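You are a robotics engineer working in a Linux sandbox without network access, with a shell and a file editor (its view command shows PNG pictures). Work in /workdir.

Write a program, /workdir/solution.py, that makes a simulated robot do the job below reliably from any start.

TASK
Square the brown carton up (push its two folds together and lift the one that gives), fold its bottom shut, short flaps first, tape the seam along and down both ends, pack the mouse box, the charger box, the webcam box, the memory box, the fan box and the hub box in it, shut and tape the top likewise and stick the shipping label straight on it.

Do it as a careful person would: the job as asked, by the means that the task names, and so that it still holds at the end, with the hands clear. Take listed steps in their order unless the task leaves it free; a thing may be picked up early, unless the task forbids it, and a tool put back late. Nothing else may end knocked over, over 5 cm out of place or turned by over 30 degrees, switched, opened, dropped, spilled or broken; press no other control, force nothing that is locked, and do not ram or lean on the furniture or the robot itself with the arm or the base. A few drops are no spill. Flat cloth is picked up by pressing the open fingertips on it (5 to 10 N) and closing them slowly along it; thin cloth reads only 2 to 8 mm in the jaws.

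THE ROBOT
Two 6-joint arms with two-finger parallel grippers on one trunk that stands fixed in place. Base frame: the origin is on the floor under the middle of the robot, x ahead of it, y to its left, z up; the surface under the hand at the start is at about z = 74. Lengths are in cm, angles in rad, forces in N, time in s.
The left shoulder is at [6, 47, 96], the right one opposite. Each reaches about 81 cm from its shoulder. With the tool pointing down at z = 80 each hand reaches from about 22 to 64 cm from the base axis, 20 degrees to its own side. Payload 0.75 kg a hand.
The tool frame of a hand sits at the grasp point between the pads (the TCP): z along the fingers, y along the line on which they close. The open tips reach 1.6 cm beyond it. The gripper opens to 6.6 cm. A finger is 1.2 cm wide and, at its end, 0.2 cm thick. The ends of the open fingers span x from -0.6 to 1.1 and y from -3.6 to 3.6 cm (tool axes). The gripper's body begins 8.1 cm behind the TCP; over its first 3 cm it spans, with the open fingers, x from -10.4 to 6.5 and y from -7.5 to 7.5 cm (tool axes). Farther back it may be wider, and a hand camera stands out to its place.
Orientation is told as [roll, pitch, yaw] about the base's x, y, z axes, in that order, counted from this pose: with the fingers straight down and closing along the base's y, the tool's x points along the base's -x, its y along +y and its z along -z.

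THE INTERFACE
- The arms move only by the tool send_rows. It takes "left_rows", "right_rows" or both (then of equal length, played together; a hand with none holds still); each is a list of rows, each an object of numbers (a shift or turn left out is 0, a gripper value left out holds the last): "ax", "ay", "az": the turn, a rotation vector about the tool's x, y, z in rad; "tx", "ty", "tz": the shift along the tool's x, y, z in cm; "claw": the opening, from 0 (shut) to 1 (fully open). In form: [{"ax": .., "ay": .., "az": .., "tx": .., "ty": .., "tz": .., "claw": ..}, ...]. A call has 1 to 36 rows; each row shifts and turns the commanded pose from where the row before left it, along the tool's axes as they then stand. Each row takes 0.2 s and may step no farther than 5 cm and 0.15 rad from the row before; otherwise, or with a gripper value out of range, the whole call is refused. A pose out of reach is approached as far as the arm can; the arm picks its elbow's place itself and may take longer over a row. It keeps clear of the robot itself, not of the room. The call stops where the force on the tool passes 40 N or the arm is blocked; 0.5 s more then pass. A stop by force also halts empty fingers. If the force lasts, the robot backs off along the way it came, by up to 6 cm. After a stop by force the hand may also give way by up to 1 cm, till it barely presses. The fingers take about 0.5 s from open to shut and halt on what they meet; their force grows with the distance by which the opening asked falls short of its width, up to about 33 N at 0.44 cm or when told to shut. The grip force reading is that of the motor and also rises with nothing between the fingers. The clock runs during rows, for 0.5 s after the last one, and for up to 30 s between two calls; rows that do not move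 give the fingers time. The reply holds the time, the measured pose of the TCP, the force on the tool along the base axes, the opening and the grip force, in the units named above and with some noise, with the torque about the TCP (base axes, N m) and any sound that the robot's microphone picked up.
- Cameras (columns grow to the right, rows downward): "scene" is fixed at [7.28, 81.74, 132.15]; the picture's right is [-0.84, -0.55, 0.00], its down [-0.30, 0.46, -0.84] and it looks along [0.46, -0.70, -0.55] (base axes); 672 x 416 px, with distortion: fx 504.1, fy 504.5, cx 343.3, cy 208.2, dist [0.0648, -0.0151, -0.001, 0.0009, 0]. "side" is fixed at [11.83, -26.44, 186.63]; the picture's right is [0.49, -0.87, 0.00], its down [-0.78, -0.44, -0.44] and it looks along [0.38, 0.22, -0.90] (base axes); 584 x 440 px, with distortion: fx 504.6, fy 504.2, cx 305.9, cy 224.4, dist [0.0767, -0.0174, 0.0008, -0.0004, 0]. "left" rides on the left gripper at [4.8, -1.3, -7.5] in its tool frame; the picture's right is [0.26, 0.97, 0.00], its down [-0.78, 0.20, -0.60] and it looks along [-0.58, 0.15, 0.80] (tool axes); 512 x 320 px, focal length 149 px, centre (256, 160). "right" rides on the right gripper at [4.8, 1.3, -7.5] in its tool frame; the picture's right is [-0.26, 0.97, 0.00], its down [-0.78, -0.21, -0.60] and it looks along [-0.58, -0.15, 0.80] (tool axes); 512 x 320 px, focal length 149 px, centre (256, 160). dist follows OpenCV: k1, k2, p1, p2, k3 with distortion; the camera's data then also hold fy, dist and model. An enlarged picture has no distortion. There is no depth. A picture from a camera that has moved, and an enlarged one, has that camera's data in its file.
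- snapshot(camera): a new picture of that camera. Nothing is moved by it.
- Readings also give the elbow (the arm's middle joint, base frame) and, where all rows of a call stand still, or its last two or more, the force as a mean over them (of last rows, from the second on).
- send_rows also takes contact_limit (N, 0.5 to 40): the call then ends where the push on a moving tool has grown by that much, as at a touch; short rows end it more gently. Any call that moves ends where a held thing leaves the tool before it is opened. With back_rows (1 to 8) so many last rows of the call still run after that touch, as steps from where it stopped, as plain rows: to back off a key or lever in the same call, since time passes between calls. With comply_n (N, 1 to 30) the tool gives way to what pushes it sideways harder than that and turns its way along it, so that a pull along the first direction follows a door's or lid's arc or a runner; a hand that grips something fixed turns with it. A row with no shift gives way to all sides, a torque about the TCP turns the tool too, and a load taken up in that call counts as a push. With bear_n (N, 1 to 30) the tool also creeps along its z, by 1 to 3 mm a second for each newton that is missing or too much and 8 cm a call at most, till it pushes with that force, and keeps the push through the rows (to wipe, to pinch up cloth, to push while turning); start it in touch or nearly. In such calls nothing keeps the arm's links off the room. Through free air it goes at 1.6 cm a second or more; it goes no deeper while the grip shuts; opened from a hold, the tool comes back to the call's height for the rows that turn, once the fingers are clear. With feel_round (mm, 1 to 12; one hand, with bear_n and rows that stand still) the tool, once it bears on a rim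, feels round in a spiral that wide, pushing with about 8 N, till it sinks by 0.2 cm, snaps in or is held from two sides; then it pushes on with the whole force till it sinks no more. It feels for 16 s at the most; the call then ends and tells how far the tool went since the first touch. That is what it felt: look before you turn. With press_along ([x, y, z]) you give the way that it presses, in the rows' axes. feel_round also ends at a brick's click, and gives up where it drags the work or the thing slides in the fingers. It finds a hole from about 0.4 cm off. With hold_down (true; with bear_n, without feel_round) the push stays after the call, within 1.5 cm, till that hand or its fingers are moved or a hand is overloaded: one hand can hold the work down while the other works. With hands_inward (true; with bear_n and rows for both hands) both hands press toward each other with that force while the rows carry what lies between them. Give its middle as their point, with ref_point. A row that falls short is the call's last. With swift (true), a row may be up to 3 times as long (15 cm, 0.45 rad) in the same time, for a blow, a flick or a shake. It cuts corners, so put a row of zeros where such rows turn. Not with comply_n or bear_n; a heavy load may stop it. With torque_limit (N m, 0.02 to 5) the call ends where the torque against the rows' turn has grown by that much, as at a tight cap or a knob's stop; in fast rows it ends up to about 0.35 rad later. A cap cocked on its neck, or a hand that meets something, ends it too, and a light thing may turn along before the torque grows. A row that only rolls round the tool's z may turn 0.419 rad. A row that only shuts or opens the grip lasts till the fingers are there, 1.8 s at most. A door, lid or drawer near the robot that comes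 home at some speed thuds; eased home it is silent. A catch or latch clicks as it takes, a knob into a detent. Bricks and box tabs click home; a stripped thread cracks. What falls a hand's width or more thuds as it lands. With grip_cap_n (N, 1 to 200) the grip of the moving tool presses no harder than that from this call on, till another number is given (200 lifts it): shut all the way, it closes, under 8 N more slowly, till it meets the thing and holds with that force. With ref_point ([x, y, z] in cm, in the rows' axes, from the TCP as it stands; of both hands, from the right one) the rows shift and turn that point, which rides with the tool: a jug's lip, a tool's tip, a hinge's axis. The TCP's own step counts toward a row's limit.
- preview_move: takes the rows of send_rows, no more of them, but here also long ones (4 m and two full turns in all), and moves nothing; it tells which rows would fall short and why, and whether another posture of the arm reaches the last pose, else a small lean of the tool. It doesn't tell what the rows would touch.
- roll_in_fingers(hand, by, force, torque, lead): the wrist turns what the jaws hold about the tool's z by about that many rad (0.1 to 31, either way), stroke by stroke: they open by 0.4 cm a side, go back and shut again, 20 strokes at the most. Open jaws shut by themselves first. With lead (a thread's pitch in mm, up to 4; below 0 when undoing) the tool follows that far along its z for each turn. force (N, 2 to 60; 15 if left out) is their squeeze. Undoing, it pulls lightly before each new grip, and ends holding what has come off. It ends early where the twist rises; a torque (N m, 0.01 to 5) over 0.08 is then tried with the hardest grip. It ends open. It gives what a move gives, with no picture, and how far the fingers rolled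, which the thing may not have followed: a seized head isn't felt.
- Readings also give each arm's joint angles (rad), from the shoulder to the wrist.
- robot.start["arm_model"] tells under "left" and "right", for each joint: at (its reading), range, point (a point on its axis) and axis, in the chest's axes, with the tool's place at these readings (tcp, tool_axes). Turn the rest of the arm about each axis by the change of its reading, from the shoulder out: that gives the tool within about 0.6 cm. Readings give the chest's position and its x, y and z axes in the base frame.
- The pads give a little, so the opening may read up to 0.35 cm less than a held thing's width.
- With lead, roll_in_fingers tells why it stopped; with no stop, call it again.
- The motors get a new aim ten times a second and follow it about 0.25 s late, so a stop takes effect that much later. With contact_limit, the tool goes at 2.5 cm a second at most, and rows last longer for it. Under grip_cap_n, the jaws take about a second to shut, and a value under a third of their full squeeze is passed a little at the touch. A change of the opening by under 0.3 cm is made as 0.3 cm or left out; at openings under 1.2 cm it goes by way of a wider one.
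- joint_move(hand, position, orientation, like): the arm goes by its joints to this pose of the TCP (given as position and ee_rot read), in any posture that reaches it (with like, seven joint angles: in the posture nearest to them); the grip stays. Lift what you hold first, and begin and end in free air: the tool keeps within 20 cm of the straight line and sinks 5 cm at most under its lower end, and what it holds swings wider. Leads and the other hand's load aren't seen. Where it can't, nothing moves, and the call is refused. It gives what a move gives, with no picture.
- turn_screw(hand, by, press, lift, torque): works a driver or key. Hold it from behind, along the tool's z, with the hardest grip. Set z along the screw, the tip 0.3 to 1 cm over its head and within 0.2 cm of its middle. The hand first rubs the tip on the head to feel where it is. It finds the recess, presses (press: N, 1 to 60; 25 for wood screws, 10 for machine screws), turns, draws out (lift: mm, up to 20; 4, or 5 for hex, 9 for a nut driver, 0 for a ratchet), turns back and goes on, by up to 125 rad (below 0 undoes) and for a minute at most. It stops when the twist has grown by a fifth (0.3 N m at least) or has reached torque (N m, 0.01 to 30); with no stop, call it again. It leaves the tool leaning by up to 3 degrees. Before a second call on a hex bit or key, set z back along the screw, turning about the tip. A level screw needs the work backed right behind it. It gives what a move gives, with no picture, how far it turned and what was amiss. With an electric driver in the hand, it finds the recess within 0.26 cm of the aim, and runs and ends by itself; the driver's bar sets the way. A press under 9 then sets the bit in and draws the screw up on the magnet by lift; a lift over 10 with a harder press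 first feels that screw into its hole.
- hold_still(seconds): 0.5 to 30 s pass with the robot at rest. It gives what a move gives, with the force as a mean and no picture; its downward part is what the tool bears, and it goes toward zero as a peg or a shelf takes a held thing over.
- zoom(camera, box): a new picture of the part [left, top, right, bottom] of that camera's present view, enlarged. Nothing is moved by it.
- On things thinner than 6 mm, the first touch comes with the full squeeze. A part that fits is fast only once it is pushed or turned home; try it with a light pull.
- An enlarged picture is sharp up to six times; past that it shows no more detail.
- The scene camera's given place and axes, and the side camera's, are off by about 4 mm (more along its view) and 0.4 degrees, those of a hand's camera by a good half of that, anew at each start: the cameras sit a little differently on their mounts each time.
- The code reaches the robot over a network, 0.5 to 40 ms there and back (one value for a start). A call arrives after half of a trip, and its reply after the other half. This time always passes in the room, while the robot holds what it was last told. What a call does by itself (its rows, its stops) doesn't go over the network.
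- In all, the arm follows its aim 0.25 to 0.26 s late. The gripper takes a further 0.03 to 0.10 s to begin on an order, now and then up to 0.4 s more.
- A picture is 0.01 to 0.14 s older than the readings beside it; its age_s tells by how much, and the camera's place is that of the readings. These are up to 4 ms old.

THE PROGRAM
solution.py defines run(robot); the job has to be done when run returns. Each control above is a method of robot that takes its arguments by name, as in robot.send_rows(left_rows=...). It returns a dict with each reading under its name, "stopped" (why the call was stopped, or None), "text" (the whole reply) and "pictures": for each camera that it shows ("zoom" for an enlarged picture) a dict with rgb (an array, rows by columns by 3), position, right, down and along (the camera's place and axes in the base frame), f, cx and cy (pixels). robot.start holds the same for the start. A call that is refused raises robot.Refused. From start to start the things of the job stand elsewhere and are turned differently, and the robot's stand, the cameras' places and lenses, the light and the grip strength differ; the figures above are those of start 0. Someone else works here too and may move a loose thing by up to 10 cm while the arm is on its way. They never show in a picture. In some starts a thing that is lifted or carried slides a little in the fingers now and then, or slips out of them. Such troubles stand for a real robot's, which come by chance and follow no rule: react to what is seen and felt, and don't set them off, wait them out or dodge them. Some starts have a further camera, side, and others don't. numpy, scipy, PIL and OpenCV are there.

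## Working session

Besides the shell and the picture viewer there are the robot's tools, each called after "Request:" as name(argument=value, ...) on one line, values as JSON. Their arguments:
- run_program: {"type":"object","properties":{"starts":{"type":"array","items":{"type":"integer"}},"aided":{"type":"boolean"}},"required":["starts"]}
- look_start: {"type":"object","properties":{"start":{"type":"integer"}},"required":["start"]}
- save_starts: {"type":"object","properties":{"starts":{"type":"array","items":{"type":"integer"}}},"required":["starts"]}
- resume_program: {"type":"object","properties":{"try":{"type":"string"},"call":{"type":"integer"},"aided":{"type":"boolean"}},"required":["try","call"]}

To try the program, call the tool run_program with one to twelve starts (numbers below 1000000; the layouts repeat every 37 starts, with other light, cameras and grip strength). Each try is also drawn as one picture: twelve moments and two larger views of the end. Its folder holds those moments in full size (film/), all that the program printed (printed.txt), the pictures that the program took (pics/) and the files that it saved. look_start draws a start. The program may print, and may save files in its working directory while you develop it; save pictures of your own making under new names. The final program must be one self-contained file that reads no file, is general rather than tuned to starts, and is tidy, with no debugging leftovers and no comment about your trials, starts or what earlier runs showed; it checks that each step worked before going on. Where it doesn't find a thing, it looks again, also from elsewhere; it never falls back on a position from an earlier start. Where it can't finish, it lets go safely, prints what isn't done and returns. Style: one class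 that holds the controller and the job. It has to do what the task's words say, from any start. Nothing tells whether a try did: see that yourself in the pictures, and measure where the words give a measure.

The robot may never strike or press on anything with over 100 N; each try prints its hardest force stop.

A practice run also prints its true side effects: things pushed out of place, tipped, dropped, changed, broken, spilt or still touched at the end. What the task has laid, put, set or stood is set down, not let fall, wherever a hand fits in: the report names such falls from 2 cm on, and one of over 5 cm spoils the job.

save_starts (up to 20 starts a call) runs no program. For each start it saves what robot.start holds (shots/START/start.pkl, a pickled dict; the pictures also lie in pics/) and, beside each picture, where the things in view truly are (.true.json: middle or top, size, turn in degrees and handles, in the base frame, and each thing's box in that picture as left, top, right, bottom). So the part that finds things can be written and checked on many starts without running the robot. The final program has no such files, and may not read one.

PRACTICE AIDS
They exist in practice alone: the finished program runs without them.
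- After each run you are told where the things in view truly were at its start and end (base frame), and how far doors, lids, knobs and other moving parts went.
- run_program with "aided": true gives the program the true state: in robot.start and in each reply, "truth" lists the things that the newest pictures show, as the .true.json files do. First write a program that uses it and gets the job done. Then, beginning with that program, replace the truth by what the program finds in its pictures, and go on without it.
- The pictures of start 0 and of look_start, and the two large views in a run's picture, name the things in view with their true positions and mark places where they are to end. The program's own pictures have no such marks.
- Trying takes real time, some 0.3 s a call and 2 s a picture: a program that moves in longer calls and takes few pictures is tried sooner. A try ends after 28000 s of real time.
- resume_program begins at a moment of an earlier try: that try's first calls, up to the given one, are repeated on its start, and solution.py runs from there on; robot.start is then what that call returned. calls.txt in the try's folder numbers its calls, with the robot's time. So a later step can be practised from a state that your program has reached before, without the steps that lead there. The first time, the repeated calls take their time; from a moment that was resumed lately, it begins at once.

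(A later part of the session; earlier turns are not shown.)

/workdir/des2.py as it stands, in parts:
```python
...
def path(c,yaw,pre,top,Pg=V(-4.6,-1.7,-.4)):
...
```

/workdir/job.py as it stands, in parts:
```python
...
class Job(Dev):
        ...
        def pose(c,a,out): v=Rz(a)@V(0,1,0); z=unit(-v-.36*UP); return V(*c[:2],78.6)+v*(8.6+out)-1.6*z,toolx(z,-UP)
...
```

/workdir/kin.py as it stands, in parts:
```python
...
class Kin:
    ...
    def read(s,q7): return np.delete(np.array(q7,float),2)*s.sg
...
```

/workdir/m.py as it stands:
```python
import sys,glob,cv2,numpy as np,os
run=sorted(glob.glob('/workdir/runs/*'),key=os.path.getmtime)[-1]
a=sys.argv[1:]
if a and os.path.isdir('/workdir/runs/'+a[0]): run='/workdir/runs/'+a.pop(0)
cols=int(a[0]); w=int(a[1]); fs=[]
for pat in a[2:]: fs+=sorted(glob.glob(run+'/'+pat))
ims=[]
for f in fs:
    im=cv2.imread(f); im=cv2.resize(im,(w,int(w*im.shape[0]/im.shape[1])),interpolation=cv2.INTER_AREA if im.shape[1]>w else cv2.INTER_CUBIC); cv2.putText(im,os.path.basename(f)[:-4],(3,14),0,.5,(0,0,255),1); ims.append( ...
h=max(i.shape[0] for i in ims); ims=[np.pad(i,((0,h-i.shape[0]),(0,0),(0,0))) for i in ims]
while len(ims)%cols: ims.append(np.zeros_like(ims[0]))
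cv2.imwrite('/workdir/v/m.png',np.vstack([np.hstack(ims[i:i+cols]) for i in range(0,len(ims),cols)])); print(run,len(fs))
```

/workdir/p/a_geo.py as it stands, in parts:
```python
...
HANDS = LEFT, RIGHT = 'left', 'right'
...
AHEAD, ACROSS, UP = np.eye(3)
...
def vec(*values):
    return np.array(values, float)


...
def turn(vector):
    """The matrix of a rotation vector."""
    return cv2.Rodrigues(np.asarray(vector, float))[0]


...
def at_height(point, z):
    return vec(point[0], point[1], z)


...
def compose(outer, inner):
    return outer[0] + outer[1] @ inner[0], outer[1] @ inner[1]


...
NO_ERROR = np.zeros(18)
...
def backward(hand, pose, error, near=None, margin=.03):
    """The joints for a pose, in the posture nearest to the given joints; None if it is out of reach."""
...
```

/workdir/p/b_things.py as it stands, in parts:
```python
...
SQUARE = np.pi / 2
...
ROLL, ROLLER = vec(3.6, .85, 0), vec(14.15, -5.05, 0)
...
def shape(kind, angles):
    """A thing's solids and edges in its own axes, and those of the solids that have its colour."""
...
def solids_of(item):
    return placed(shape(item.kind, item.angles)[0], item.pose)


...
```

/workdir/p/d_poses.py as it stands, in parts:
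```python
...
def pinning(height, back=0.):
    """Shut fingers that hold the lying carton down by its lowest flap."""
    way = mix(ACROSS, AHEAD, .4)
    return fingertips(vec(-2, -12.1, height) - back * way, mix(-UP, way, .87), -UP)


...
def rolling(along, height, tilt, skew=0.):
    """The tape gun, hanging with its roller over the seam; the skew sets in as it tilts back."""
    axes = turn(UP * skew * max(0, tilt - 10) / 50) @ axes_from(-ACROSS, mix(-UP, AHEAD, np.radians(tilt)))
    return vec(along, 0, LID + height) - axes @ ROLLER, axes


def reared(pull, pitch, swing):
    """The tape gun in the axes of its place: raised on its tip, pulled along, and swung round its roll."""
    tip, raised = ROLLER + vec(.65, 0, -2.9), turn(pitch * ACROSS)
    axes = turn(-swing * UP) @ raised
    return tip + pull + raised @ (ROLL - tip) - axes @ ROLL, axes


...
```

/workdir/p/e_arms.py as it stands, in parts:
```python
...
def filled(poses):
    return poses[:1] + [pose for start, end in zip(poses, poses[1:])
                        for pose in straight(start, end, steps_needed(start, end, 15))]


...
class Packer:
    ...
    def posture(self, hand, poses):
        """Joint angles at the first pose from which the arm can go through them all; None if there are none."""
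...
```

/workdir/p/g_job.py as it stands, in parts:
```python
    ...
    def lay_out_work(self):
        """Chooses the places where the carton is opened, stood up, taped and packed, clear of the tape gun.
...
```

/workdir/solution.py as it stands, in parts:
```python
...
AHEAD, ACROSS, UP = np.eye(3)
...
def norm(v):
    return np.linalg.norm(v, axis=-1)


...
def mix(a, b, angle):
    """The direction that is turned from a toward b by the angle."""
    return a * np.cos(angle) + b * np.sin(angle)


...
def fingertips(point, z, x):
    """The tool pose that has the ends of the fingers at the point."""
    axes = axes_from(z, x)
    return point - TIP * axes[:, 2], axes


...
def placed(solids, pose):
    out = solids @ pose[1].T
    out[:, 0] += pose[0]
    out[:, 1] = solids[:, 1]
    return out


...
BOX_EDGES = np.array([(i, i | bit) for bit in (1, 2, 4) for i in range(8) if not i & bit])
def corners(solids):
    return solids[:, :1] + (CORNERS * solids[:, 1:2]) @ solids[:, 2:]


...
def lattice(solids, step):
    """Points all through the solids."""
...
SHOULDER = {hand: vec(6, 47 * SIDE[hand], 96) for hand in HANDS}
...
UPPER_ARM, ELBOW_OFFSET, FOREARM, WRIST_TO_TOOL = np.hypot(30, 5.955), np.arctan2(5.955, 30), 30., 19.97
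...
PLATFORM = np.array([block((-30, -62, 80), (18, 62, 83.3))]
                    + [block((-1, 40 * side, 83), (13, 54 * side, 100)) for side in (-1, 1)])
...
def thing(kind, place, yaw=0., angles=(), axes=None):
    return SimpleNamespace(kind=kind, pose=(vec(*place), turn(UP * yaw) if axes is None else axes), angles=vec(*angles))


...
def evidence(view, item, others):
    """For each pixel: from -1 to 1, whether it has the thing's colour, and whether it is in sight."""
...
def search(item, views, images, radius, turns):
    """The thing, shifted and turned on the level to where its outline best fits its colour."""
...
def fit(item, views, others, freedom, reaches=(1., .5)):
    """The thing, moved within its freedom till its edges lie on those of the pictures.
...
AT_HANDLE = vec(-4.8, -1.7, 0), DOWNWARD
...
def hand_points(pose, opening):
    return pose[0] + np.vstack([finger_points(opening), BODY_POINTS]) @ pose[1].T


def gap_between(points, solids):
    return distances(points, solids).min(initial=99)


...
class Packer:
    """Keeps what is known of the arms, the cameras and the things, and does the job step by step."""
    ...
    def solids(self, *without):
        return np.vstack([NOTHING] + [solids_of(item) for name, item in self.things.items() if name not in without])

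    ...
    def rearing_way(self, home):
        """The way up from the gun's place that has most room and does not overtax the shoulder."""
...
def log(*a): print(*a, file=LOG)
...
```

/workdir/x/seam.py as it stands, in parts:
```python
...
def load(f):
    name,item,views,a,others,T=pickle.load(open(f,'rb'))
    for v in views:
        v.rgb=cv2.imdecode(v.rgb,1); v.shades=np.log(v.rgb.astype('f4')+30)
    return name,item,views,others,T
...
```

```bash
cd /workdir && sed -n 1,45p p/d_poses.py | grep -A6 -E "^def (at_fold|under_wall|pinning)"; grep -n -E "^(LOWEST|HIGHEST)" p/a_geo.py; sed -n '/^def backward/,/^def /p' p/a_geo.py; cat px | head -20; cat > x/pin.py <<'E'
import pickle
for st in ('208','203','214','216'):
    d,n=pickle.load(open('/workdir/runs/098_start%s/s3.pkl'%st,'rb'))
    for x,y,yaw in ((44.8,12,-100.6),(44.3,11,-100),(43,11,-100),(44.3,11,-96),(44.3,11,-104),(44.3,9,-100),(46,9,-100)):
        fr=vec(x,y,74),turn(UP*np.radians(yaw))
        j=backward(LEFT,compose(fr,pinning(-.2)),d['error'][LEFT],margin=-9)
        print(st,x,y,yaw,None if j is None else j.round(2))
    break
E
./px pin
```

```text
def at_fold(side, along, height, lean):
    """Open fingers at a fold of the flat carton, leaning away from it."""
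    return fingertips(vec(along, 0, height), mix(-UP, side * AHEAD, lean), -side * AHEAD)


def under_wall(angle, radius=13., push=0.):
    """Open fingers behind the wall that rises from the flat carton."""
    along, _, height = radius * mix(AHEAD, UP, np.radians(angle))
    return at_fold(-1, HALF_LENGTH - push + along, CARD + height, min(1.1, .55 + .35 * np.radians(angle)))


def pinning(height, back=0.):
    """Shut fingers that hold the lying carton down by its lowest flap."""
    way = mix(ACROSS, AHEAD, .4)
    return fingertips(vec(-2, -12.1, height) - back * way, mix(-UP, way, .87), -UP)


def pinching(side, back=0.):
171:LOWEST = vec(-3.054, -1.815, .5, -3.054, -1.8326, -3.054)
172:HIGHEST = vec(3.054, 1.2217, 3.1067, 3.054, 2.199, 3.054)
def backward(hand, pose, error, near=None, margin=.03):
    """The joints for a pose, in the posture nearest to the given joints; None if it is out of reach."""
    base = turn(error[9:12])
    wrist = base.T @ (pose[0] - WRIST_TO_TOOL * pose[1][:, 2] - SHOULDER[hand] - error[6:9])
    span = norm(wrist)
    if not 5 < span < UPPER_ARM + FOREARM - .15:
        return None
    lean = np.arctan2(norm(wrist[:2]), wrist[2])
    upper = lean - np.arccos((UPPER_ARM ** 2 + span ** 2 - FOREARM ** 2) / (2 * UPPER_ARM * span)) - ELBOW_OFFSET
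    lower = lean + np.arccos((FOREARM ** 2 + span ** 2 - UPPER_ARM ** 2) / (2 * FOREARM * span))
    end = (base @ turn(UP * heading(wrist)) @ turn(ACROSS * (lower - np.pi / 2))).T @ pose[1] @ FLANGE.T
    roll, pitch = np.arctan2(end[1, 0], -end[2, 0]), np.arccos(np.clip(end[0, 0], -1, 1))
    spin = np.arctan2(end[0, 1], end[0, 2])
    postures = [vec(heading(wrist), upper, lower - upper, *rest) - error[:6]
                for rest in ((roll, pitch, spin), (wrap(roll + np.pi), -pitch, wrap(spin + np.pi)))]
    joints = postures[0]
    if near is not None:
        for posture in postures:
            posture[3::2] = near[3::2] + wrap(posture[3::2] - near[3::2])
        joints = min(postures, key=lambda posture: np.abs(posture - near).sum())
    return joints if (joints > LOWEST + margin).all() and (joints < HIGHEST - margin).all() else None


def sag_and_friction(hand, joints, load):
#!/bin/bash
cd /workdir; f=$1; shift; PYTHONPATH=$PYTHONPATH:/workdir python3 x/$f.py "$@"Traceback (most recent call last):
  File "/workdir/x/pin.py", line 5, in <module>
    fr=vec(x,y,74),turn(UP*np.radians(yaw))
       ^^^
NameError: name 'vec' is not defined
```

```bash
cd /workdir && cat > x/pin.py <<'E'
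import pickle
from solution import *
np.set_printoptions(precision=2,suppress=True)
for st in ('208',):
    d,n=pickle.load(open('/workdir/runs/098_start%s/s3.pkl'%st,'rb'))
    print(np.degrees(d['error'][LEFT][:6]))
    for yawp,lean in ((.4,.87),(.2,.87),(0,.87),(.6,.87),(.4,.8)):
      print(yawp,lean)
      for x,y,yaw in ((44.8,12,-100.6),(44.3,11,-100),(43,11,-100),(44.3,11,-96),(44.3,11,-104),(44.3,17,-100)):
        fr=vec(x,y,74),turn(UP*np.radians(yaw)); way=mix(ACROSS,AHEAD,yawp)
        p=fingertips(vec(-2,-12.1,-.2),mix(-UP,way,lean),-UP)
        j=backward(LEFT,compose(fr,p),d['error'][LEFT],margin=-9)
        print('  ',x,y,yaw,None if j is None else j.round(2),'plat %.1f'%gap_between(hand_points(compose(fr,p),0),PLATFORM))
E
./px pin | head -22
```

```text
[-1.48  0.56 -0.1   5.24  0.74 -3.04]
0.4 0.87
   44.8 12 -100.6 [-0.99  0.59  2.42  2.57  0.74 -3.03] plat 0.3
   44.3 11 -100 [-1.03  0.59  2.4   2.5   0.72 -3.  ] plat 0.2
   43 11 -100 [-1.08  0.59  2.42  2.46  0.74 -3.01] plat -0.0
   44.3 11 -96 [-1.09  0.6   2.35  2.33  0.71 -2.94] plat 0.2
   44.3 11 -104 [-0.97  0.58  2.43  2.67  0.74 -3.04] plat 0.4
   44.3 17 -100 [-0.89  0.58  2.57  2.71  0.86  3.18] plat 0.2
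0.2 0.87
   44.8 12 -100.6 [-1.09  0.6   2.36  2.2   0.73 -2.92] plat 0.2
   44.3 11 -100 [-1.13  0.6   2.33  2.12  0.72 -2.88] plat 0.2
   43 11 -100 [-1.17  0.6   2.34  2.08  0.73 -2.89] plat -0.6
   44.3 11 -96 [-1.17  0.61  2.27  1.95  0.71 -2.81] plat 0.2
   44.3 11 -104 [-1.08  0.59  2.37  2.29  0.73 -2.95] plat 0.2
   44.3 17 -100 [-1.02  0.58  2.51  2.35  0.82 -3.06] plat 0.2
0 0.87
   44.8 12 -100.6 [-1.16  0.61  2.27  1.83  0.74 -2.79] plat 0.2
   44.3 11 -100 [-1.2   0.62  2.23  1.76  0.74 -2.74] plat 0.2
   43 11 -100 [-1.24  0.62  2.25  1.72  0.75 -2.75] plat -0.7
   44.3 11 -96 [-1.23  0.64  2.16  1.6   0.76 -2.66] plat 0.2
   44.3 11 -104 [-1.16  0.61  2.29  1.92  0.73 -2.82] plat 0.2
   44.3 17 -100 [-1.12  0.58  2.43  1.99  0.79 -2.96] plat 0.2
```

```bash
cd /workdir && sed -n '168,200p' runs/097_start208/calls.txt | awk '{printf "%s:%s:%s ", $1,$2,substr($4,1,4)}'; cat > pic.py <<'E'
"""python3 pic.py RUN CALL... -> montage of the zoom pictures of these calls"""
import sys,glob,os,subprocess
d='/workdir/runs/'+sys.argv[1]
z=[int(l.split()[0]) for l in open(d+'/calls.txt') if l.split()[3].startswith('zoom')]
pics=sorted(glob.glob(d+'/pics/*_zoom.png'),key=lambda f:int(os.path.basename(f).split('_')[0]))
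want=[]
for a in sys.argv[2:]:
    lo,_,hi=a.partition('-'); want+=[p for c,p in zip(z,pics) if int(lo)<=c<=int(hi or lo)]
subprocess.run(['python3','/workdir/m.py',sys.argv[1],os.environ.get('C','4'),os.environ.get('W','340')]+['pics/'+os.path.basename(p) for p in want])
E
python3 pic.py 097_start208 172-197
```

```text
168:253.3:send 169:253.3:zoom 170:253.4:zoom 171:253.4:zoom 172:253.5:zoom 173:258.8:send 174:263.6:send 175:263.6:zoom 176:263.7:zoom 177:263.7:zoom 178:263.8:zoom 179:265.9:send 180:268.1:send 181:271.7:send 182:276.1:send 183:277.4:send 184:279.0:send 185:281.2:send 186:282.6:send 187:284.2:send 188:286.1:send 189:290.9:send 190:291.7:join 191:297.3:send 192:298.1:join 193:298.1:zoom 194:298.1:zoom 195:299.0:zoom 196:299.1:zoom 197:303.7:send 198:303.8:zoom 199:303.8:zoom 200:303.9:zoom /workdir/runs/097_start208 9
```

View /workdir/v/m.png

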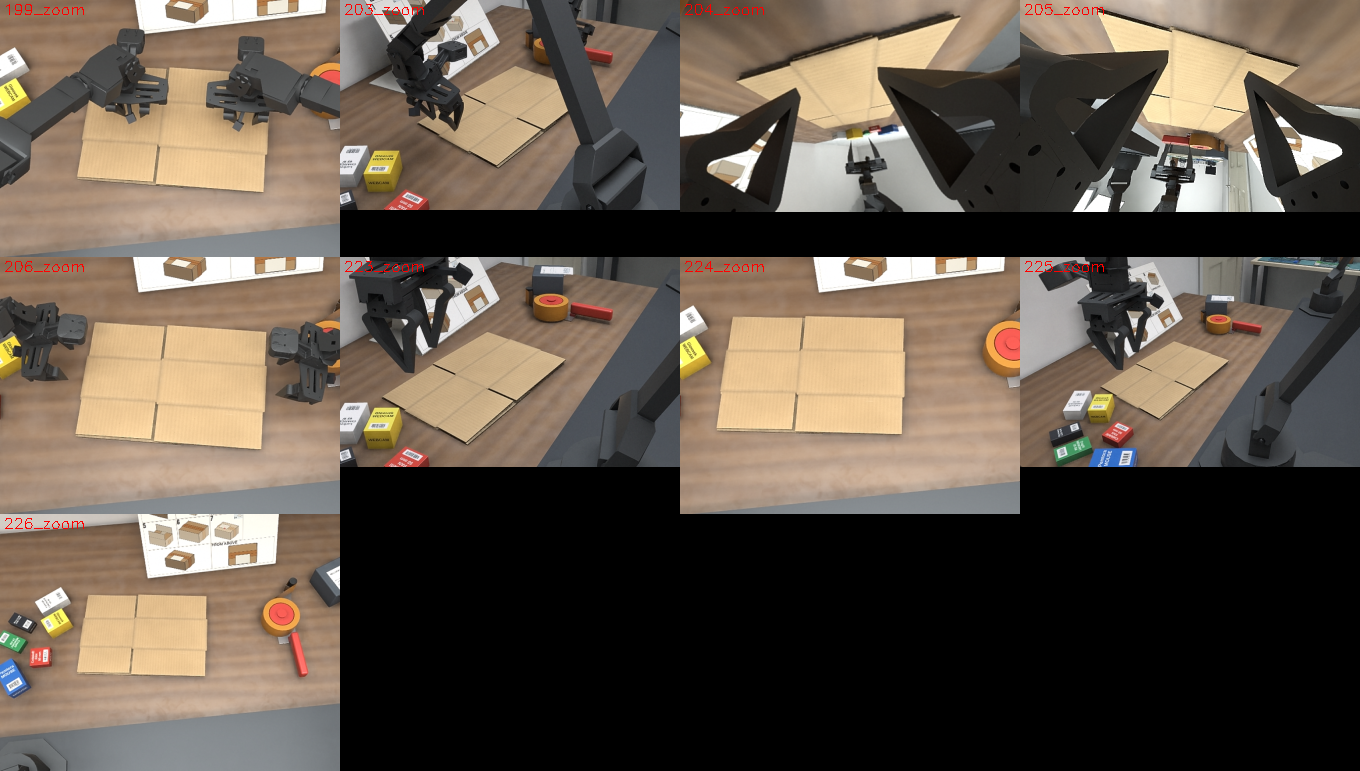

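```bash
cd /workdir && for d in runs/09[2368]_start*; do L=$(grep -n "self.move({RIGHT: lift}" $d/solution.py | cut -d: -f1); grep -B1 -A1 -E "break_open:$L " $d/log.txt | head -3 | sed -E 's/.*t[0-9]+ //; s/[lr] \[[^]]*\] lag/ /g; s/w6\.[0-9]+//g; s/(break_open|square_up|wrapped):[0-9]+//g; s/ +/ /g; s/\[ /[/g; s/ \]/]/g; s/F\[([^ ]+) ([^ ]+) ([^ ]+)\]/F\2/g; s/\[([^ ]+) ([^ ]+) ([^ ]+)\]/(\2 \3)/g' | tr '\n' '|' | sed "s/^/${d#runs/} /; s/_start/_/"; echo; done | cut -c1-150
```

```text
096_111  (0.6 0.) F11. (-0.7 0.1) F-15. | (-1.9 -1.2) F-20. | (1.1 -0.3) F6. (0.1 2.1) F-7. |
096_112  (0.6 -0.) F11. (-0.6 0.2) F-12. | (-1.9 -0.9) F-19. | (1.2 -0.3) F9. (0.1 2.1) F-7. |
096_113  (0.6 0.) F9. (-0.5 -0.1) F-12. | (-1.8 -1.5) F-16. | (0.8 -0.) F4. (0.2 1.9) F-6. |
096_114  (0.6 0.) F8. (-0.4 0.3) F-13. | (-1.9 -1.3) F-18. | (1.2 -0.2) F7. (0.1 2.2) F-7. |
096_115  (0.6 -0.1) F6. (-0.6 -0.1) F-9. | (-1.7 -1.) F-15. | (1.3 -0.3) F7. (0.1 2.) F-7. |
096_116  (0.7 0.) F12. (-0.4 0.1) F-12. | (-2. -1.1) F-21. | (1.3 -0.3) F8. (0.1 2.) F-7. |
096_117  (0.4 -0.1) F9. (-0.5 0.1) F-15. | (-1.8 -1.6) F-19. | (0.9 -0.1) F7. (0.3 2.) F-8. |
096_118  (0.6 0.) F11. (-0.5 0.1) F-14. | (-1.8 -1.5) F-19. | (1.2 -0.2) F7. (0.2 2.1) F-7. |
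098_203  (0.6 0.1) F10. (-0.4 0.2) F-13. | (-1.9 -1.7) F-18. | (1.2 -0.2) F8. (0.2 2.1) F-8. |
098_207  (0.4 0.) F8. (-0.7 0.1) F-11. | (-1.9 -1.) F-16. | (1.4 -0.3) F8. (0.1 2.1) F-7. |
098_208  (0.6 -0.) F9. (-0.6 -0.) F-12. | (-1.7 -1.1) F-14. | (1. -0.1) F7. (0. 2.1) F-7. |
098_210  (0.9 -0.) F11. (-0.4 0.1) F-10. | (-1.9 -1.1) F-20. | (1.2 -0.3) F8. (0.2 2.1) F-6. |
098_211  (0.5 0.) F10. (-0.6 0.2) F-18. | (-2. -1.5) F-22. | (1.2 -0.3) F8. (0.2 2.2) F-7. |
098_212  (0.9 -0.) F10. (-0.3 0.1) F-12. | (-2.1 -1.8) F-21. | (1. -0.3) F7. (0.3 2.2) F-6. |
098_213  (0.6 -0.) F9. (-0.4 0.) F-12. | (-2. -1.5) F-18. | (1. -0.2) F8. (0.1 2.) F-6. |
098_214  (0.6 0.) F9. (-0.5 0.2) F-15. | (-1.8 -1.2) F-17. | (1.2 -0.1) F9. (0.1 2.2) F-7. |
098_215  (0.9 0.1) F12. (-0.5 0.2) F-15. | (-2.1 -1.8) F-19. | (0.3 0.) F1. (0.3 0.5) F-2. |
098_216  (0.5 -0.) F10. (-0.6 0.1) F-13. | (-1.8 -1.4) F-16. | (1.3 -0.3) F8. (0.1 2.1) F-8. |
```

```bash
cd /workdir && sed -n 1,30p p/b_things.py | grep -E -A2 "^BOXES"; grep -A12 "^def gripping" p/d_poses.py; grep -B1 -A3 "^LEANS" p/d_poses.py; grep -E -A7 "spot webcam" runs/098_start207/log.txt | grep -E "spot webcam|take_box" | sed -E 's/ +/ /g' | cut -c1-150 | head -12; sed -n '60,175p' runs/097_start207/calls.txt | awk '{printf "%s%s ", $1,substr($4,1,1)}'
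```

```text
BOXES = {'hub': vec(7.4, 3.6, 2.4), 'fan': vec(5.5, 5.5, 2.4), 'memory': vec(8, 4.2, 2),
         'webcam': vec(7, 5, 4.6), 'mouse': vec(9.6, 5.6, 3.8), 'charger': vec(9, 4.8, 3.4)}
HALF_LENGTH, HALF_WIDTH, CARD, FLAP = 11., 8., .3, 8.1
def gripping(size, flip, lift, shift, tilt=0., roll=0., skew=0.):
    """Fingers round a box, and their opening; None if they do not fit it so."""
    across = size[(flip + 1) % 2]
    need = across / np.cos(skew) + 1.3 * abs(np.tan(skew)) + 1.6 * abs(np.tan(roll))
    axes = turn(UP * (flip * SQUARE + skew)) @ turn(AHEAD * roll) @ turn(ACROSS * tilt) @ DOWNWARD
    opening = min(FULL_OPENING, need + 1.8)
    height = max(lift, .35 + .6 * abs(axes[2, 0]) + opening / 2 * abs(axes[2, 1]), size[2] - 2.2)
    if need > 6.15 or height + across / 2 * abs(axes[2, 1]) > size[2] - .6:
        return None
    tip = (height - size[2] / 2) * UP - shift * mix(AHEAD, ACROSS, flip * SQUARE)
    return (tip - TIP * axes[:, 2], axes), opening



LEANS = sorted(np.radians(list(itertools.product((0, -12, 12, -24, 24, -35, 35, -45, 45, -52, 52), (0, -8, 8, -15, 15),
                                                 (0, -12, 12, -24, 24)))), key=awkwardness)

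# How each box is packed, in this order: where the middle of its bottom comes to lie, the way of its
 60 spot webcam webcam [64.76 10.71 76.3 ] yaw 15.6 q0.98 c0.84 moved 13.2 | err [-0.04 -0.09 0. ] -0.4 tilt 0 | locate:1273 survey:1286
 64 MISS fan fan [48.34 16.64 75.2 ] yaw -61.5 q0.73 c0.17 moved 2.3 | err [ 2.34 -4.36 0. ] -1.5 tilt 0 | hover:1222 close_in:1230 take_box:1384
 130 spot webcam webcam [64.68 10.73 76.3 ] yaw 15.4 q1.00 c0.86 moved 0.0 | err [-0.12 -0.07 0. ] -0.6 tilt 0 | hover:1222 close_in:1230 take_box:138
 . 131 t200 l [61.8 10.3 80.3] lag[ 0. 0.2 -0.2] F[-2. 2. 2.] w6.60 close_in:1231 take_box:1384 move_box:1426
 . 132 t201 l [61.6 10. 80.2] lag[-0.1 -0. -0.3] F[ 4. -3. -2.] w6.60 settle:995 close_in:1232 take_box:1384
 . 133 t202 l [61.7 10.1 80.4] lag[ 0. -0. -0.2] F[ 6. -5. -2.] w6.60 settle:995 close_in:1232 take_box:1384
 136 spot webcam webcam [64.67 10.73 76.3 ] yaw 15.2 q0.99 c0.76 moved 0.0 | err [-0.13 -0.07 0. ] -0.8 tilt 0 | close_in:1233 take_box:1384 move_box:
 . 137 t203 l [61.6 10. 77.3] lag[-0.1 -0.1 -0.2] F[-8. 8. 4.] w6.60 take_box:1387 move_box:1426 make_room:1435
 . 138 t205 l [61.7 10. 77.2] lag[-0. -0. -0.3] F[-6. 7. 1.] w5.15 grip:967 take_box:1390 move_box:1426
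 . 139 t206 l [61.6 9.9 84.3] lag[-0.1 -0.2 -0.2] F[ 0. 0. -3.] w5.13 take_box:1398 move_box:1426 make_room:1435
 147 spot webcam webcam [32.56 52.64 76.3 ] yaw 91.4 q1.00 c0.79 moved 0.2 | err [0.06 0.04 0. ] 0.4 tilt 0 | set_box_down:1417 move_box:1427 make_roo
 482 spot webcam webcam [32.58 52.63 76.3 ] yaw 91.0 q1.00 c0.74 moved 0.0 | err [0.08 0.03 0. ] 0.0 tilt 0 | hover:1222 close_in:1230 take_box:1384
60s 61s 62z 63z 64z 65s 66z 67z 68z 69s 70s 71s 72s 73s 74s 75s 76s 77z 78z 79z 80s 81z 82z 83z 84s 85z 86z 87z 88s 89s 90s 91s 92s 93s 94s 95s 96z 97z 98z 99s 100s 101z 102z 103z 104s 105z 106z 107z 108s 109s 110s 111s 112s 113s 114s 115s 116s 117z 118z 119z 120s 121z 122z 123z 124s 125z 126z 127z 128s 129s 130s 131s 132s 133s 134s 135s 136s 137s 138z 139z 140s 141z 142z 143z 144s 145z 146z 147z 148s 149s 150s 151s 152s 153s 154s 155s 156s 157s 158z 159z 160s 161z 162z 163z 164s 165z 166z 167z 168s 169s 170s 171s 172s 173s 174s 175s 
```

```bash
cd /workdir && cat x/ev.py | head -20; cat > x/piv.py <<'E'
import pickle,glob,sys
from solution import *
np.set_printoptions(precision=2,suppress=True,linewidth=200)
def load(f):
    name,item,views,a,others,T=pickle.load(open(f,'rb'))
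    for v in views:
        v.rgb=cv2.imdecode(v.rgb,1); v.shades=np.log(v.rgb.astype('f4')+30)
    return name,item,views,a,others,T
for f in sorted(sum((glob.glob('runs/%s/f*_held.pkl'%g) for g in sys.argv[2:]),[])):
    name,item,views,a,others,T=load(f)
    if name!='gun': continue
    if sys.argv[1]=='noside': views=[v for v in views if v.camera!='side']
    out=[]
    for piv in (0,.17,-.17,.34,-.34,.5,-.5):
        P=AT_HANDLE[0]; R=turn(ACROSS*piv); pose=compose(item.pose,(P-R@P,R))
        m=fit(thing('gun',pose[0],axes=pose[1]),views,others,a[0],(2.,1.,.5))
        out.append((m.quality,np.degrees(np.arccos(m.pose[1][2,2])),search(m,views,[evidence(v,m,others) for v in views],0,[0])[1]))
    t=T['red tape gun']['tilt']; b=max(out)
    print(f[9:-9],'T',t,'|',' '.join('%.2f/%.0f'%o[:2] for o in out),'| c0 %.2f cb %.2f'%(out[0][2],b[2]),'BAD' if abs(b[1]-t)>3 else '')
E
./px piv side 098_start215 098_start216 | cut -c1-150
```

```text
"""./px ev PKL...: pictures and evidence"""
from off import *
from x.vt import views_of
rows=[]
for f in sys.argv[1:]:
    name,item,V,a,others,T=pickle.load(open(f,'rb')); V=views_of(V)
    r=[]
    for v in V[:3]:
        e=evidence(v,item,others); r+=[cv2.resize(v.rgb[...,::-1],(280,215)),cv2.resize(np.dstack([((e[...,0]+1)*127).astype('u1')]*3),(280,215))]
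    while len(r)<6: r.append(r[0]*0)
    rows.append(np.hstack(r))
cv2.imwrite('v/m.png',np.vstack(rows))
start215/f0286 T 108 | 0.51/90 0.57/103 0.49/82 0.69/109 0.48/74 0.62/117 0.40/60 | c0 0.13 cb 0.40 
start215/f0301 T 105 | 0.53/92 0.59/101 0.46/82 0.62/112 0.46/72 0.52/118 0.46/62 | c0 0.21 cb 0.33 BAD
start215/f0306 T 105 | 0.56/91 0.57/102 0.48/82 0.63/111 0.45/71 0.55/118 0.44/61 | c0 0.22 cb 0.31 BAD
start215/f0312 T 105 | 0.54/95 0.63/103 0.44/81 0.64/110 0.49/72 0.56/116 0.49/60 | c0 0.21 cb 0.36 BAD
start215/f0318 T 104 | 0.53/97 0.63/106 0.49/86 0.61/110 0.45/73 0.49/123 0.46/65 | c0 0.14 cb 0.29 
start215/f0335 T 93 | 0.55/90 0.82/94 0.46/83 0.54/100 0.40/81 0.41/105 0.45/74 | c0 0.19 cb 0.38 
start215/f0347 T 100 | 0.48/94 0.73/101 0.47/85 0.62/110 0.52/73 0.64/112 0.53/65 | c0 0.26 cb 0.46 
start215/f0379 T 94 | 0.64/92 0.75/94 0.55/79 0.56/110 0.50/71 0.62/116 0.53/64 | c0 0.47 cb 0.42 
start215/f0394 T 93 | 0.77/93 0.59/101 0.54/81 0.54/109 0.59/73 0.58/118 0.50/61 | c0 0.40 cb 0.40 
start215/f0400 T 93 | 0.74/93 0.63/105 0.65/87 0.58/113 0.56/75 0.52/118 0.52/65 | c0 0.44 cb 0.44 
start215/f0417 T 89 | 0.88/89 0.70/90 0.58/85 0.50/103 0.48/85 0.41/107 0.39/73 | c0 0.47 cb 0.47 
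start215/f0423 T 91 | 0.86/91 0.60/96 0.71/83 0.55/104 0.51/75 0.50/116 0.32/70 | c0 0.46 cb 0.46 
start215/f0430 T 92 | 0.76/93 0.61/100 0.49/87 0.57/113 0.60/74 0.53/122 0.55/64 | c0 0.38 cb 0.38 
start215/f0485 T 97 | 0.62/92 0.76/97 0.60/83 0.63/108 0.47/70 0.65/116 0.56/60 | c0 0.34 cb 0.45 
start215/f0499 T 95 | 0.76/94 0.72/97 0.57/78 0.56/114 0.50/71 0.54/117 0.50/62 | c0 0.40 cb 0.40 
start215/f0505 T 95 | 0.75/96 0.71/104 0.66/89 0.59/114 0.56/78 0.55/123 0.50/66 | c0 0.41 cb 0.41 
start215/f0511 T 95 | 0.72/95 0.59/105 0.67/89 0.61/113 0.57/79 0.54/122 0.47/66 | c0 0.44 cb 0.44 
start215/f0517 T 95 | 0.80/96 0.73/102 0.64/89 0.55/113 0.44/78 0.48/124 0.54/65 | c0 0.40 cb 0.40 
start215/f0534 T 90 | 0.86/90 0.63/93 0.57/87 0.56/106 0.48/80 0.42/108 0.38/75 | c0 0.45 cb 0.45 
start215/f0540 T 89 | 0.87/89 0.57/94 0.66/80 0.51/101 0.49/81 0.47/108 0.40/73 | c0 0.44 cb 0.44 
start215/f0546 T 89 | 0.85/90 0.57/93 0.69/81 0.53/101 0.56/81 0.45/105 0.38/74 | c0 0.47 cb 0.47 
start215/f0552 T 90 | 0.83/91 0.57/92 0.71/84 0.47/105 0.60/77 0.40/104 0.44/79 | c0 0.43 cb 0.43 
start215/f0559 T 90 | 0.82/90 0.64/96 0.50/80 0.48/114 0.54/73 0.41/119 0.48/63 | c0 0.46 cb 0.46 
start215/f0619 T 96 | 0.56/92 0.76/96 0.48/81 0.56/107 0.46/73 0.53/120 0.51/63 | c0 0.31 cb 0.54 
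start216/f0295 T 91 | 0.92/91 0.78/95 0.63/83 0.60/110 0.64/69 0.44/119 0.49/63 | c0 0.57 cb 0.57 
start216/f0305 T 90 | 0.96/90 0.68/97 0.68/84 0.54/107 0.54/68 0.55/121 0.53/65 | c0 0.63 cb 0.63 
start216/f0311 T 91 | 0.92/91 0.66/98 0.68/82 0.56/109 0.53/67 0.44/117 0.61/59 | c0 0.62 cb 0.62 
start216/f0328 T 90 | 0.95/90 0.59/94 0.86/85 0.50/99 0.35/80 0.46/105 0.40/76 | c0 0.63 cb 0.63 
start216/f0334 T 90 | 0.92/90 0.74/93 0.70/84 0.49/103 0.39/74 0.46/109 0.39/70 | c0 0.55 cb 0.55 
start216/f0341 T 91 | 0.86/91 0.78/95 0.67/75 0.57/110 0.58/76 0.50/116 0.50/63 | c0 0.37 cb 0.37 
start216/f0651 T 91 | 0.95/91 0.59/101 0.53/82 0.56/109 0.63/72 0.53/119 0.51/63 | c0 0.64 cb 0.64 
start216/f0662 T 90 | 0.98/89 0.65/98 0.60/83 0.53/109 0.63/74 0.51/119 0.47/65 | c0 0.64 cb 0.64 
start216/f0668 T 91 | 0.91/91 0.59/97 0.52/80 0.55/107 0.52/67 0.48/118 0.56/63 | c0 0.63 cb 0.63 
start216/f0686 T 89 | 0.97/89 0.52/95 0.86/87 0.48/101 0.43/77 0.44/104 0.43/75 | c0 0.58 cb 0.58 
start216/f0692 T 89 | 0.94/89 0.60/92 0.58/82 0.47/104 0.36/75 0.46/111 0.48/70 | c0 0.57 cb 0.57 
start216/f0699 T 91 | 0.88/91 0.75/96 0.65/76 0.58/108 0.54/78 0.60/114 0.46/63 | c0 0.38 cb 0.38 
```

```bash
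cd /workdir && grep -E "spot (gun|feeder)" runs/098_start215/log.txt | head -12 | cut -c1-110; sed -n 44,62p p/b_things.py; cat > x/rear.py <<'E'
import pickle,sys
from solution import *
import solution
np.set_printoptions(precision=2,suppress=True,linewidth=200)
d,n=pickle.load(open('/workdir/runs/098_start215/s5.pkl','rb'))
p=Packer.__new__(Packer); vars(p).update(d)
print('home',p.gun_home[0],'gun',p.things['gun'].pose[0],'tape',p.tape_place,'feeder',p.things['feeder'].pose[0])
way=p.rearing_way(p.things['gun'].pose)
pts=lattice(shape('gun',())[0],1.5)
im=np.full((700,1400,3),255,'u1')
def px(P,k): return (int((P[0]-10)*11),int(700-(P[1]+50)*11)) if k==0 else (700+int((P[0]-10)*11),int(700-(P[2]-70)*11))
for k in (0,1):
    for s in np.vstack([p.solids('gun'),PLATFORM]):
        for a,b in corners(s[None])[0][BOX_EDGES]: cv2.line(im,px(a,k),px(b,k),(150,150,150),1)
    for i,(pl,ax) in enumerate(way):
        c=[(0,0,255),(0,160,0),(255,0,0)][i%3]
        for s in placed(shape('gun',())[0],(pl,ax)):
            for a,b in corners(s[None])[0][BOX_EDGES]: cv2.line(im,px(a,k),px(b,k),c,1)
for pl,ax in way:
    t=compose((pl,ax),AT_HANDLE); lv=norm((np.array([t[0]-WRIST_TO_TOOL*t[1][:,2],t[0]])-SHOULDER[RIGHT])[:,:2])@(1.53,.85)
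    print(pl+ax@ROLLER,'feeder %.1f carton %.1f lever %.0f'%(gap_between(pl+pts@ax.T,solids_of(p.things['feeder'])),gap_between(pl+pts@ax.T,solids_of(p.things['carton'])),lv))
cv2.imwrite('v/m.png',im)
E
./px rear
```

```text
   60 spot gun gun [ 43.31 -16.99  76.9 ] yaw -1.5 q0.94 c0.76 moved 15.0 | err [ 0.21 -0.09  0.  ] 0.5 tilt 0
   60 spot feeder feeder [ 43.38 -32.87  81.5 ] yaw -16.6 q0.84 c0.48 moved 15.7 | err [ 0.18 -0.17  0.  ] -0.
   129 spot gun gun [ 43.23 -16.92  76.9 ] yaw -2.2 q0.94 c0.75 moved 0.0 | err [ 0.13 -0.02  0.  ] -0.2 tilt 
   134 spot gun gun [ 43.23 -16.93  76.9 ] yaw -2.1 q0.96 c0.77 moved 0.0 | err [ 0.13 -0.03  0.  ] -0.1 tilt 
   142 spot gun gun [ 43.23 -20.64  76.9 ] yaw -1.5 q0.95 c0.78 moved 0.1 | err [ 0.13 -0.04  0.  ] -0.5 tilt 
   273 spot gun gun [ 43.2  -21.48  76.9 ] yaw 1.0 q0.91 c0.30 moved 0.8 | err [0.1  0.02 0.  ] 0.0 tilt 0 | h
   278 spot gun gun [ 43.2  -21.56  76.9 ] yaw 1.5 q0.92 c0.28 moved 0.1 | err [ 0.1  -0.06  0.  ] 0.5 tilt 0 
   354 spot gun gun [ 42.26 -18.98  76.9 ] yaw 3.8 q0.89 c0.28 moved 2.0 | err [0.16 0.02 0.  ] -0.2 tilt 0 | 
   367 spot gun gun [ 42.26 -19.08  76.9 ] yaw 4.3 q0.92 c0.35 moved 0.1 | err [ 0.16 -0.08  0.  ] 0.3 tilt 0 
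   372 spot gun gun [ 42.25 -19.08  76.9 ] yaw 4.6 q0.93 c0.36 moved 0.0 | err [ 0.15 -0.08  0.  ] 0.6 tilt 0 
   437 spot gun gun [ 42.74 -20.06  76.9 ] yaw -2.4 q0.92 c0.39 moved 0.8 | err [ 0.14 -0.06  0.  ] -0.4 tilt 
   470 spot gun gun [ 42.72 -20.05  76.9 ] yaw -2.5 q0.93 c0.42 moved 0.0 | err [ 0.12 -0.05  0.  ] -0.5 tilt 


def shape(kind, angles):
    """A thing's solids and edges in its own axes, and those of the solids that have its colour."""
    if kind == 'gun':
        handle = np.array([block((-15.3, -2.65, -1.55), (-2.6, -.75, 1.55))])
        painted = np.vstack([handle, drum(ROLL, 5.4, 2.4)])
        rings = (ROLL + 2.4 * UP, 5.4), (ROLL - 2.4 * UP, 5.4), (ROLL + 2.45 * UP, 3.8), (ROLLER + 2.7 * UP, 1.1, 8)
        edges = np.vstack([box_edges(handle)] + [ring_edges(*ring) for ring in rings])
        return np.vstack([painted, drum(ROLLER, 1.2, 2.7)[::2]]), edges, painted
    if kind == 'feeder':
        solids = np.array([block(-LABEL / 2, LABEL / 2), block((-2.4, -5.95, -7.5), (8.4, 5.95, -.2))])
        return solids, box_edges(solids), solids[:1]
    if kind == 'label':
        solids = np.array([block(-LABEL / 2, LABEL / 2)])
    elif kind in BOXES:
        solids = np.array([block(-BOXES[kind] / 2, BOXES[kind] / 2)])
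    else:
        solids = carton_solids(angles, SQUARE if kind == 'crate' else 0)
home [ 43.26 -20.73  76.9 ] gun [ 43.23 -20.64  76.9 ] tape [37.6  -4.73  0.  ] feeder [ 43.33 -32.81  81.5 ]
[ 57.25 -26.04  76.9 ] feeder 2.1 carton 1.6 lever 97
[ 53.5  -25.95  76.97] feeder 1.5 carton 1.5 lever 96
[ 49.75 -25.85  76.9 ] feeder 1.1 carton 1.4 lever 97
[ 45.97 -25.76  76.69] feeder -0.0 carton 1.3 lever 99
[ 42.12 -25.66  76.35] feeder -0.3 carton 1.3 lever 101
[ 38.19 -25.56  75.89] feeder 1.7 carton 1.2 lever 103
[ 37.68 -25.94  79.75] feeder 0.6 carton 1.0 lever 104
[ 35.83 -26.39  84.57] feeder 2.9 carton 0.7 lever 102
[ 46.6  -24.73  98.35] feeder 15.8 carton 9.0 lever 102
```

View /workdir/v/m.png

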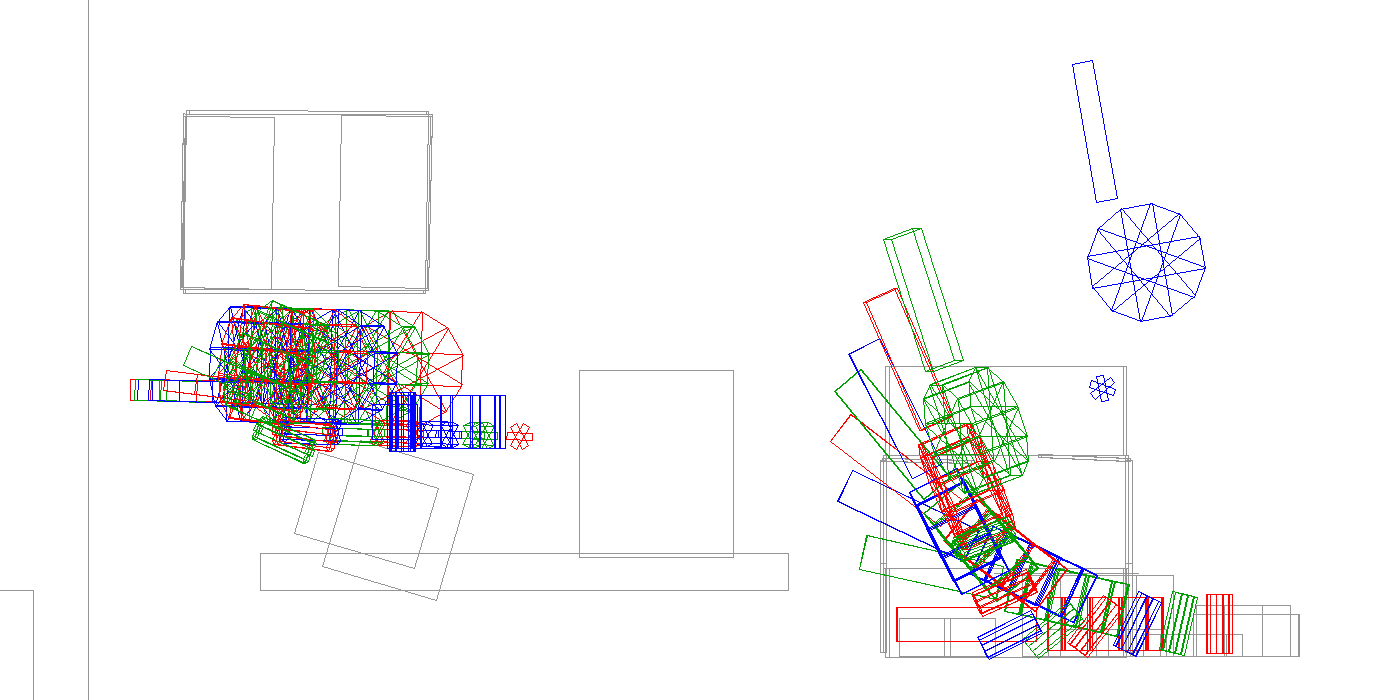

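```bash
cd /workdir && sed -n 1,200p dry2.py | cut -c1-220 | head -70
```

```text
"""ideal robot, known things: reach and clearance of the whole job. python3 dry2.py [layouts]"""
import glob,pickle,sys,time,traceback
exec(''.join(open(f).read() for f in sorted(glob.glob('/workdir/p/[a-z]_*.py'))))
np.set_printoptions(precision=2,suppress=True,linewidth=170)
LAY=pickle.load(open('st/layouts.pkl','rb'))
class Fake:
    class Refused(Exception): pass
    def __init__(s,n): s.start=pickle.load(open(f'/workdir/shots/{n}/start.pkl','rb')); s.n=0; s.rows=0; s.w={h:6.6 for h in HANDS}
    def rep(s):
        s.n+=1; r=dict(s.start)
        for h in HANDS: r[h+'_joint angles']=np.insert(s.p.arm[h].wish*MIRROR[h],2,0); r[h+'_width']=s.w[h]
        return r
    def send_rows(s,**kw):
        for h in HANDS:
            rows=kw.get(h+'_rows')
            if rows and 'claw' in rows[0]:
                s.w[h]=rows[0]['claw']*6.6
                if s.w[h]==0:
                    f=sys._getframe(4); n=f.f_code.co_name
                    if n=='take_box': L=f.f_locals; s.w[h]=BOXES[L['name']][np.abs(L['grasp'][1][:2,1]).argmax()]-.1
                    if n=='pinch': s.w[h]=.23
                    if n=='grip_gun': s.w[h]=2.1
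        s.rows+=len(rows or kw['left_rows']); return s.rep()
    def __getattr__(s,k): return lambda **kw: s.rep()
class Dry(Packer):
    def survey(s): s.park(*HANDS); s.things=s.lay; s.wood_end=62; s.lay_out_work()
    def find(s,name,*a): s.robot.n+=2; return s.things[name]
    def gauge(s,*a): pass
    def check_packed(s,*a): pass
    def check_tape(s,*a):
        try: Packer.check_tape(s)
        except RuntimeError as e:
            if "tape" not in str(e): raise
    def feel_roller(s): pass
    def peer(s,*a):
        s.seen=0; Packer.peer(s,*a)
        if not s.seen: s.worst[('peer','r','%.0f'%a[2][0])]=(-1,0)
        return []
    def tape_end(s,side,tilt,torque):
        s.roll(6,(13.3*side,-3.3-.8*side,tilt)); free=s.aim(RIGHT); tw=lambda r:compose(shifted(free,r*UP-1.9*side*AHEAD),(0*UP,turn(UP*side*.5)))
        pose=s.things['gun'].pose; s.move({RIGHT:[tw(r) for r in ((0,-.5,3) if side>0 else (0,1.5,-2.3))]+[shifted(free,(4.5 if side>0 else 1.2)*UP)]})
    def attempt(s,*a):
        for f in a: f()
        return True
    def look(s,*a,**k): s.seen=1; return []
    def spot(s,name,item,*a,**k): return None if name=='feeder' else item
    def play(s,paths,opening=None):
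        f=sys._getframe(1)
        while f.f_code.co_name in('move','move_gun','roll','settle','grip','release','travel','approach','park','hover','close_in','carry_tube','pass_straight_wrist','<listcomp>'): f=f.f_back
        where=f.f_code.co_name
        for i in range(0,max(map(len,paths.values())),2):
            Q={h:paths[h][i] if h in paths else s.arm[h].wish for h in HANDS}
            for h in paths:
                a=s.arm[h]; pose,el,wr,_=forward(h,Q[h]); w=s.width(h); o=RIGHT if h==LEFT else LEFT
                P=hand_points(pose,w); body=P[len(P)-len(BODY_POINTS):]
                G={n:gap_between(P,solids_of(t)) for n,t in s.things.items() if n!=a.held and n!='carton' and not(where=='take_box' and n==f.f_locals['name']) and not(n=='gun' and 'gun' in where) and not(n=='feeder' and 
                G['table']=body[:,2].min()-74; G['plat']=min(gap_between(P,PLATFORM),gap_between(np.linspace(el,wr,7),PLATFORM[:1])-4); G['arm']=gap_between(P,arm_solids(o,Q[o],NO_ERROR,s.width(o)))
                if a.held=='gun':
                    gp=lattice(placed(shape('gun',())[0],compose(pose,a.grasp)),3); G['gun-feeder']=gap_between(gp,solids_of(s.things['feeder'])); G['gun-arm']=gap_between(gp,arm_solids(o,Q[o],NO_ERROR,0))
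                    if where not in('tape_seam','tape_end'): G['gun-carton']=gap_between(np.vstack([gp,P]),solids_of(s.things['carton']))
                    G['torque']=132-1.53*norm((wr-SHOULDER[h])[:2])-.85*norm((pose[0]-SHOULDER[h])[:2])+1
                if where in('pack','take_box','set_box_down','peel_label','take_gun','grip_gun'): G['carton']=gap_between(body,solids_of(s.things['carton']))
                G['q5']=abs(Q[h][4])*5 if sys._getframe(1).f_code.co_name=='move' else 9
                for k,g in G.items():
                    key=(where,h[0],k)
                    if g<min(.5,s.worst.get(key,(9,))[0]): s.worst[key]=g,f.f_lineno
        super().play(paths,opening)
for n in [int(a) for a in sys.argv[1:]] or range(37):
    r=Fake(n); p=r.p=Dry(r); p.lay=LAY[n]; p.worst={}; t=time.time()
    g=p.lay['gun']; k=0
```

```bash
cd /workdir && cat > x/rear2.py <<'E'
import pickle,sys,glob
exec(''.join(open(f).read() for f in sorted(glob.glob('/workdir/p/[a-z]_*.py'))))
np.set_printoptions(precision=1,suppress=True,linewidth=200)
LAY=pickle.load(open('st/layouts.pkl','rb'))
pts=lattice(shape('gun',())[0],1.2)
def rate(p,way):
    tools=[compose(w,AT_HANDLE) for w in way]
    if p.posture(RIGHT,tools) is None: return None
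    lv=max(norm((np.array([t[0]-WRIST_TO_TOOL*t[1][:,2],t[0]])-SHOULDER[RIGHT])[:,:2])@(1.53,.85) for t in tools)
    F=filled(way)[2:]
    return [min(gap_between(pl+np.vstack([pts,hand_points(AT_HANDLE,2)])@ax.T,S) for pl,ax in F) for S in (solids_of(p.things['feeder']),solids_of(p.things['carton']),PLATFORM)]+[lv]
for n in [int(a) for a in sys.argv[1:]] or range(37):
    p=Packer.__new__(Packer); p.error={h:NO_ERROR for h in HANDS}; p.things={k:LAY[n][k] for k in ('gun','feeder')}
    g0=p.things['gun'].pose[0].copy(); p.lay_out_work()
    p.things['carton']=thing('tube',at_height(p.tape_place,87.1),0,np.r_[0,[SQUARE]*4])
    way=p.rearing_way(p.gun_home); r=rate(p,way)
    if r is None or min(r[:3])<1.2 or r[3]>127: print(n,'gun',g0[:2],'shift %.1f'%norm(g0-p.gun_home[0]),'tape y %.1f'%p.tape_place[1],'feeder',p.things['feeder'].pose[0][:2],'end',(way[5][0]+way[5][1]@ROLLER)[:2],np.array(r))
E
./px rear2
```

```text
9 gun [ 52.1 -16. ] shift 3.8 tape y -3.5 feeder [ 47.3 -32.7] end [ 39.4 -25.3] [  0.2   2.   11.3 115.4]
30 gun [ 43.6 -16.4] shift 3.8 tape y -4.1 feeder [ 43.2 -32.7] end [ 30.8 -25.6] [ -0.    1.8   3.8 101.9]
```

```bash
cd /workdir && cat > x/rear3.py <<'E'
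import pickle,sys,glob
src=open('x/rear2.py').read().split('for n in [int')[0]; exec(src)
for n in (9,30):
    p=Packer.__new__(Packer); p.error={h:NO_ERROR for h in HANDS}; p.things={k:LAY[n][k] for k in ('gun','feeder')}
    p.lay_out_work(); home=p.gun_home
    p.things['carton']=thing('tube',at_height(p.tape_place,87.1),0,np.r_[0,[SQUARE]*4])
    hanging = compose((p.tape_place + vec(0, -20, 93), np.eye(3)), rolling(9, 0, 10))
    res=[]
    for length,aside,s0 in itertools.product((6,10,14,18,22,26,30),(0,.6),(0,-.15,-.3)):
        pull=-length*AHEAD; way,swing=[home],s0
        for share, rise in (.2, 0), (.4, 0), (.6, 0), (.8, 0), (1, 0), (1, 4), (1, 9):
            for swing in np.arange(swing, 2, .1):
                pose = compose(home, reared(share * pull + rise * UP+aside*ACROSS, 1.1 * share + .015 * rise, swing))
                if backward(RIGHT, compose(pose, AT_HANDLE), NO_ERROR, margin=.1) is not None: break
            way.append(pose)
        r=rate(p,way+[hanging])
        if r: res.append((min(r[:3])-.3*max(0,r[3]-125),length,aside,s0,round(swing,2),np.array(r)))
    for r in sorted(res,key=lambda r:-r[0])[:6]: print(n,'%.1f'%r[0],*r[1:])
E
./px rear3
```

```text
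9 1.4 30 0 -0.15 0.45 [  1.4   1.8  11.8 115.4]
9 1.3 30 0 -0.3 0.5 [  1.3   1.7  12.7 115.4]
9 1.2 30 0.6 -0.15 0.45 [  2.    1.2  11.8 115.4]
9 1.1 30 0.6 -0.3 0.5 [  1.8   1.1  12.6 115.4]
9 0.8 30 0.6 0 0.5 [  0.8   1.4  11.3 115.4]
9 0.2 30 0 0 0.5 [  0.2   2.   11.3 115.4]
30 1.5 30 0 -0.3 0.2 [  1.5   1.5   4.2 101.9]
30 1.4 26 0 -0.3 0.3 [  1.4   1.4   6.3 101.9]
30 1.2 30 0 -0.15 0.25 [  1.2   1.6   4.3 101.9]
30 1.0 26 0 -0.15 0.35 [  1.    1.6   5.4 101.9]
30 1.0 30 0.6 -0.15 0.25 [  1.7   1.    4.3 101.9]
30 1.0 26 0.6 -0.15 0.35 [  1.6   1.    5.4 101.9]
```

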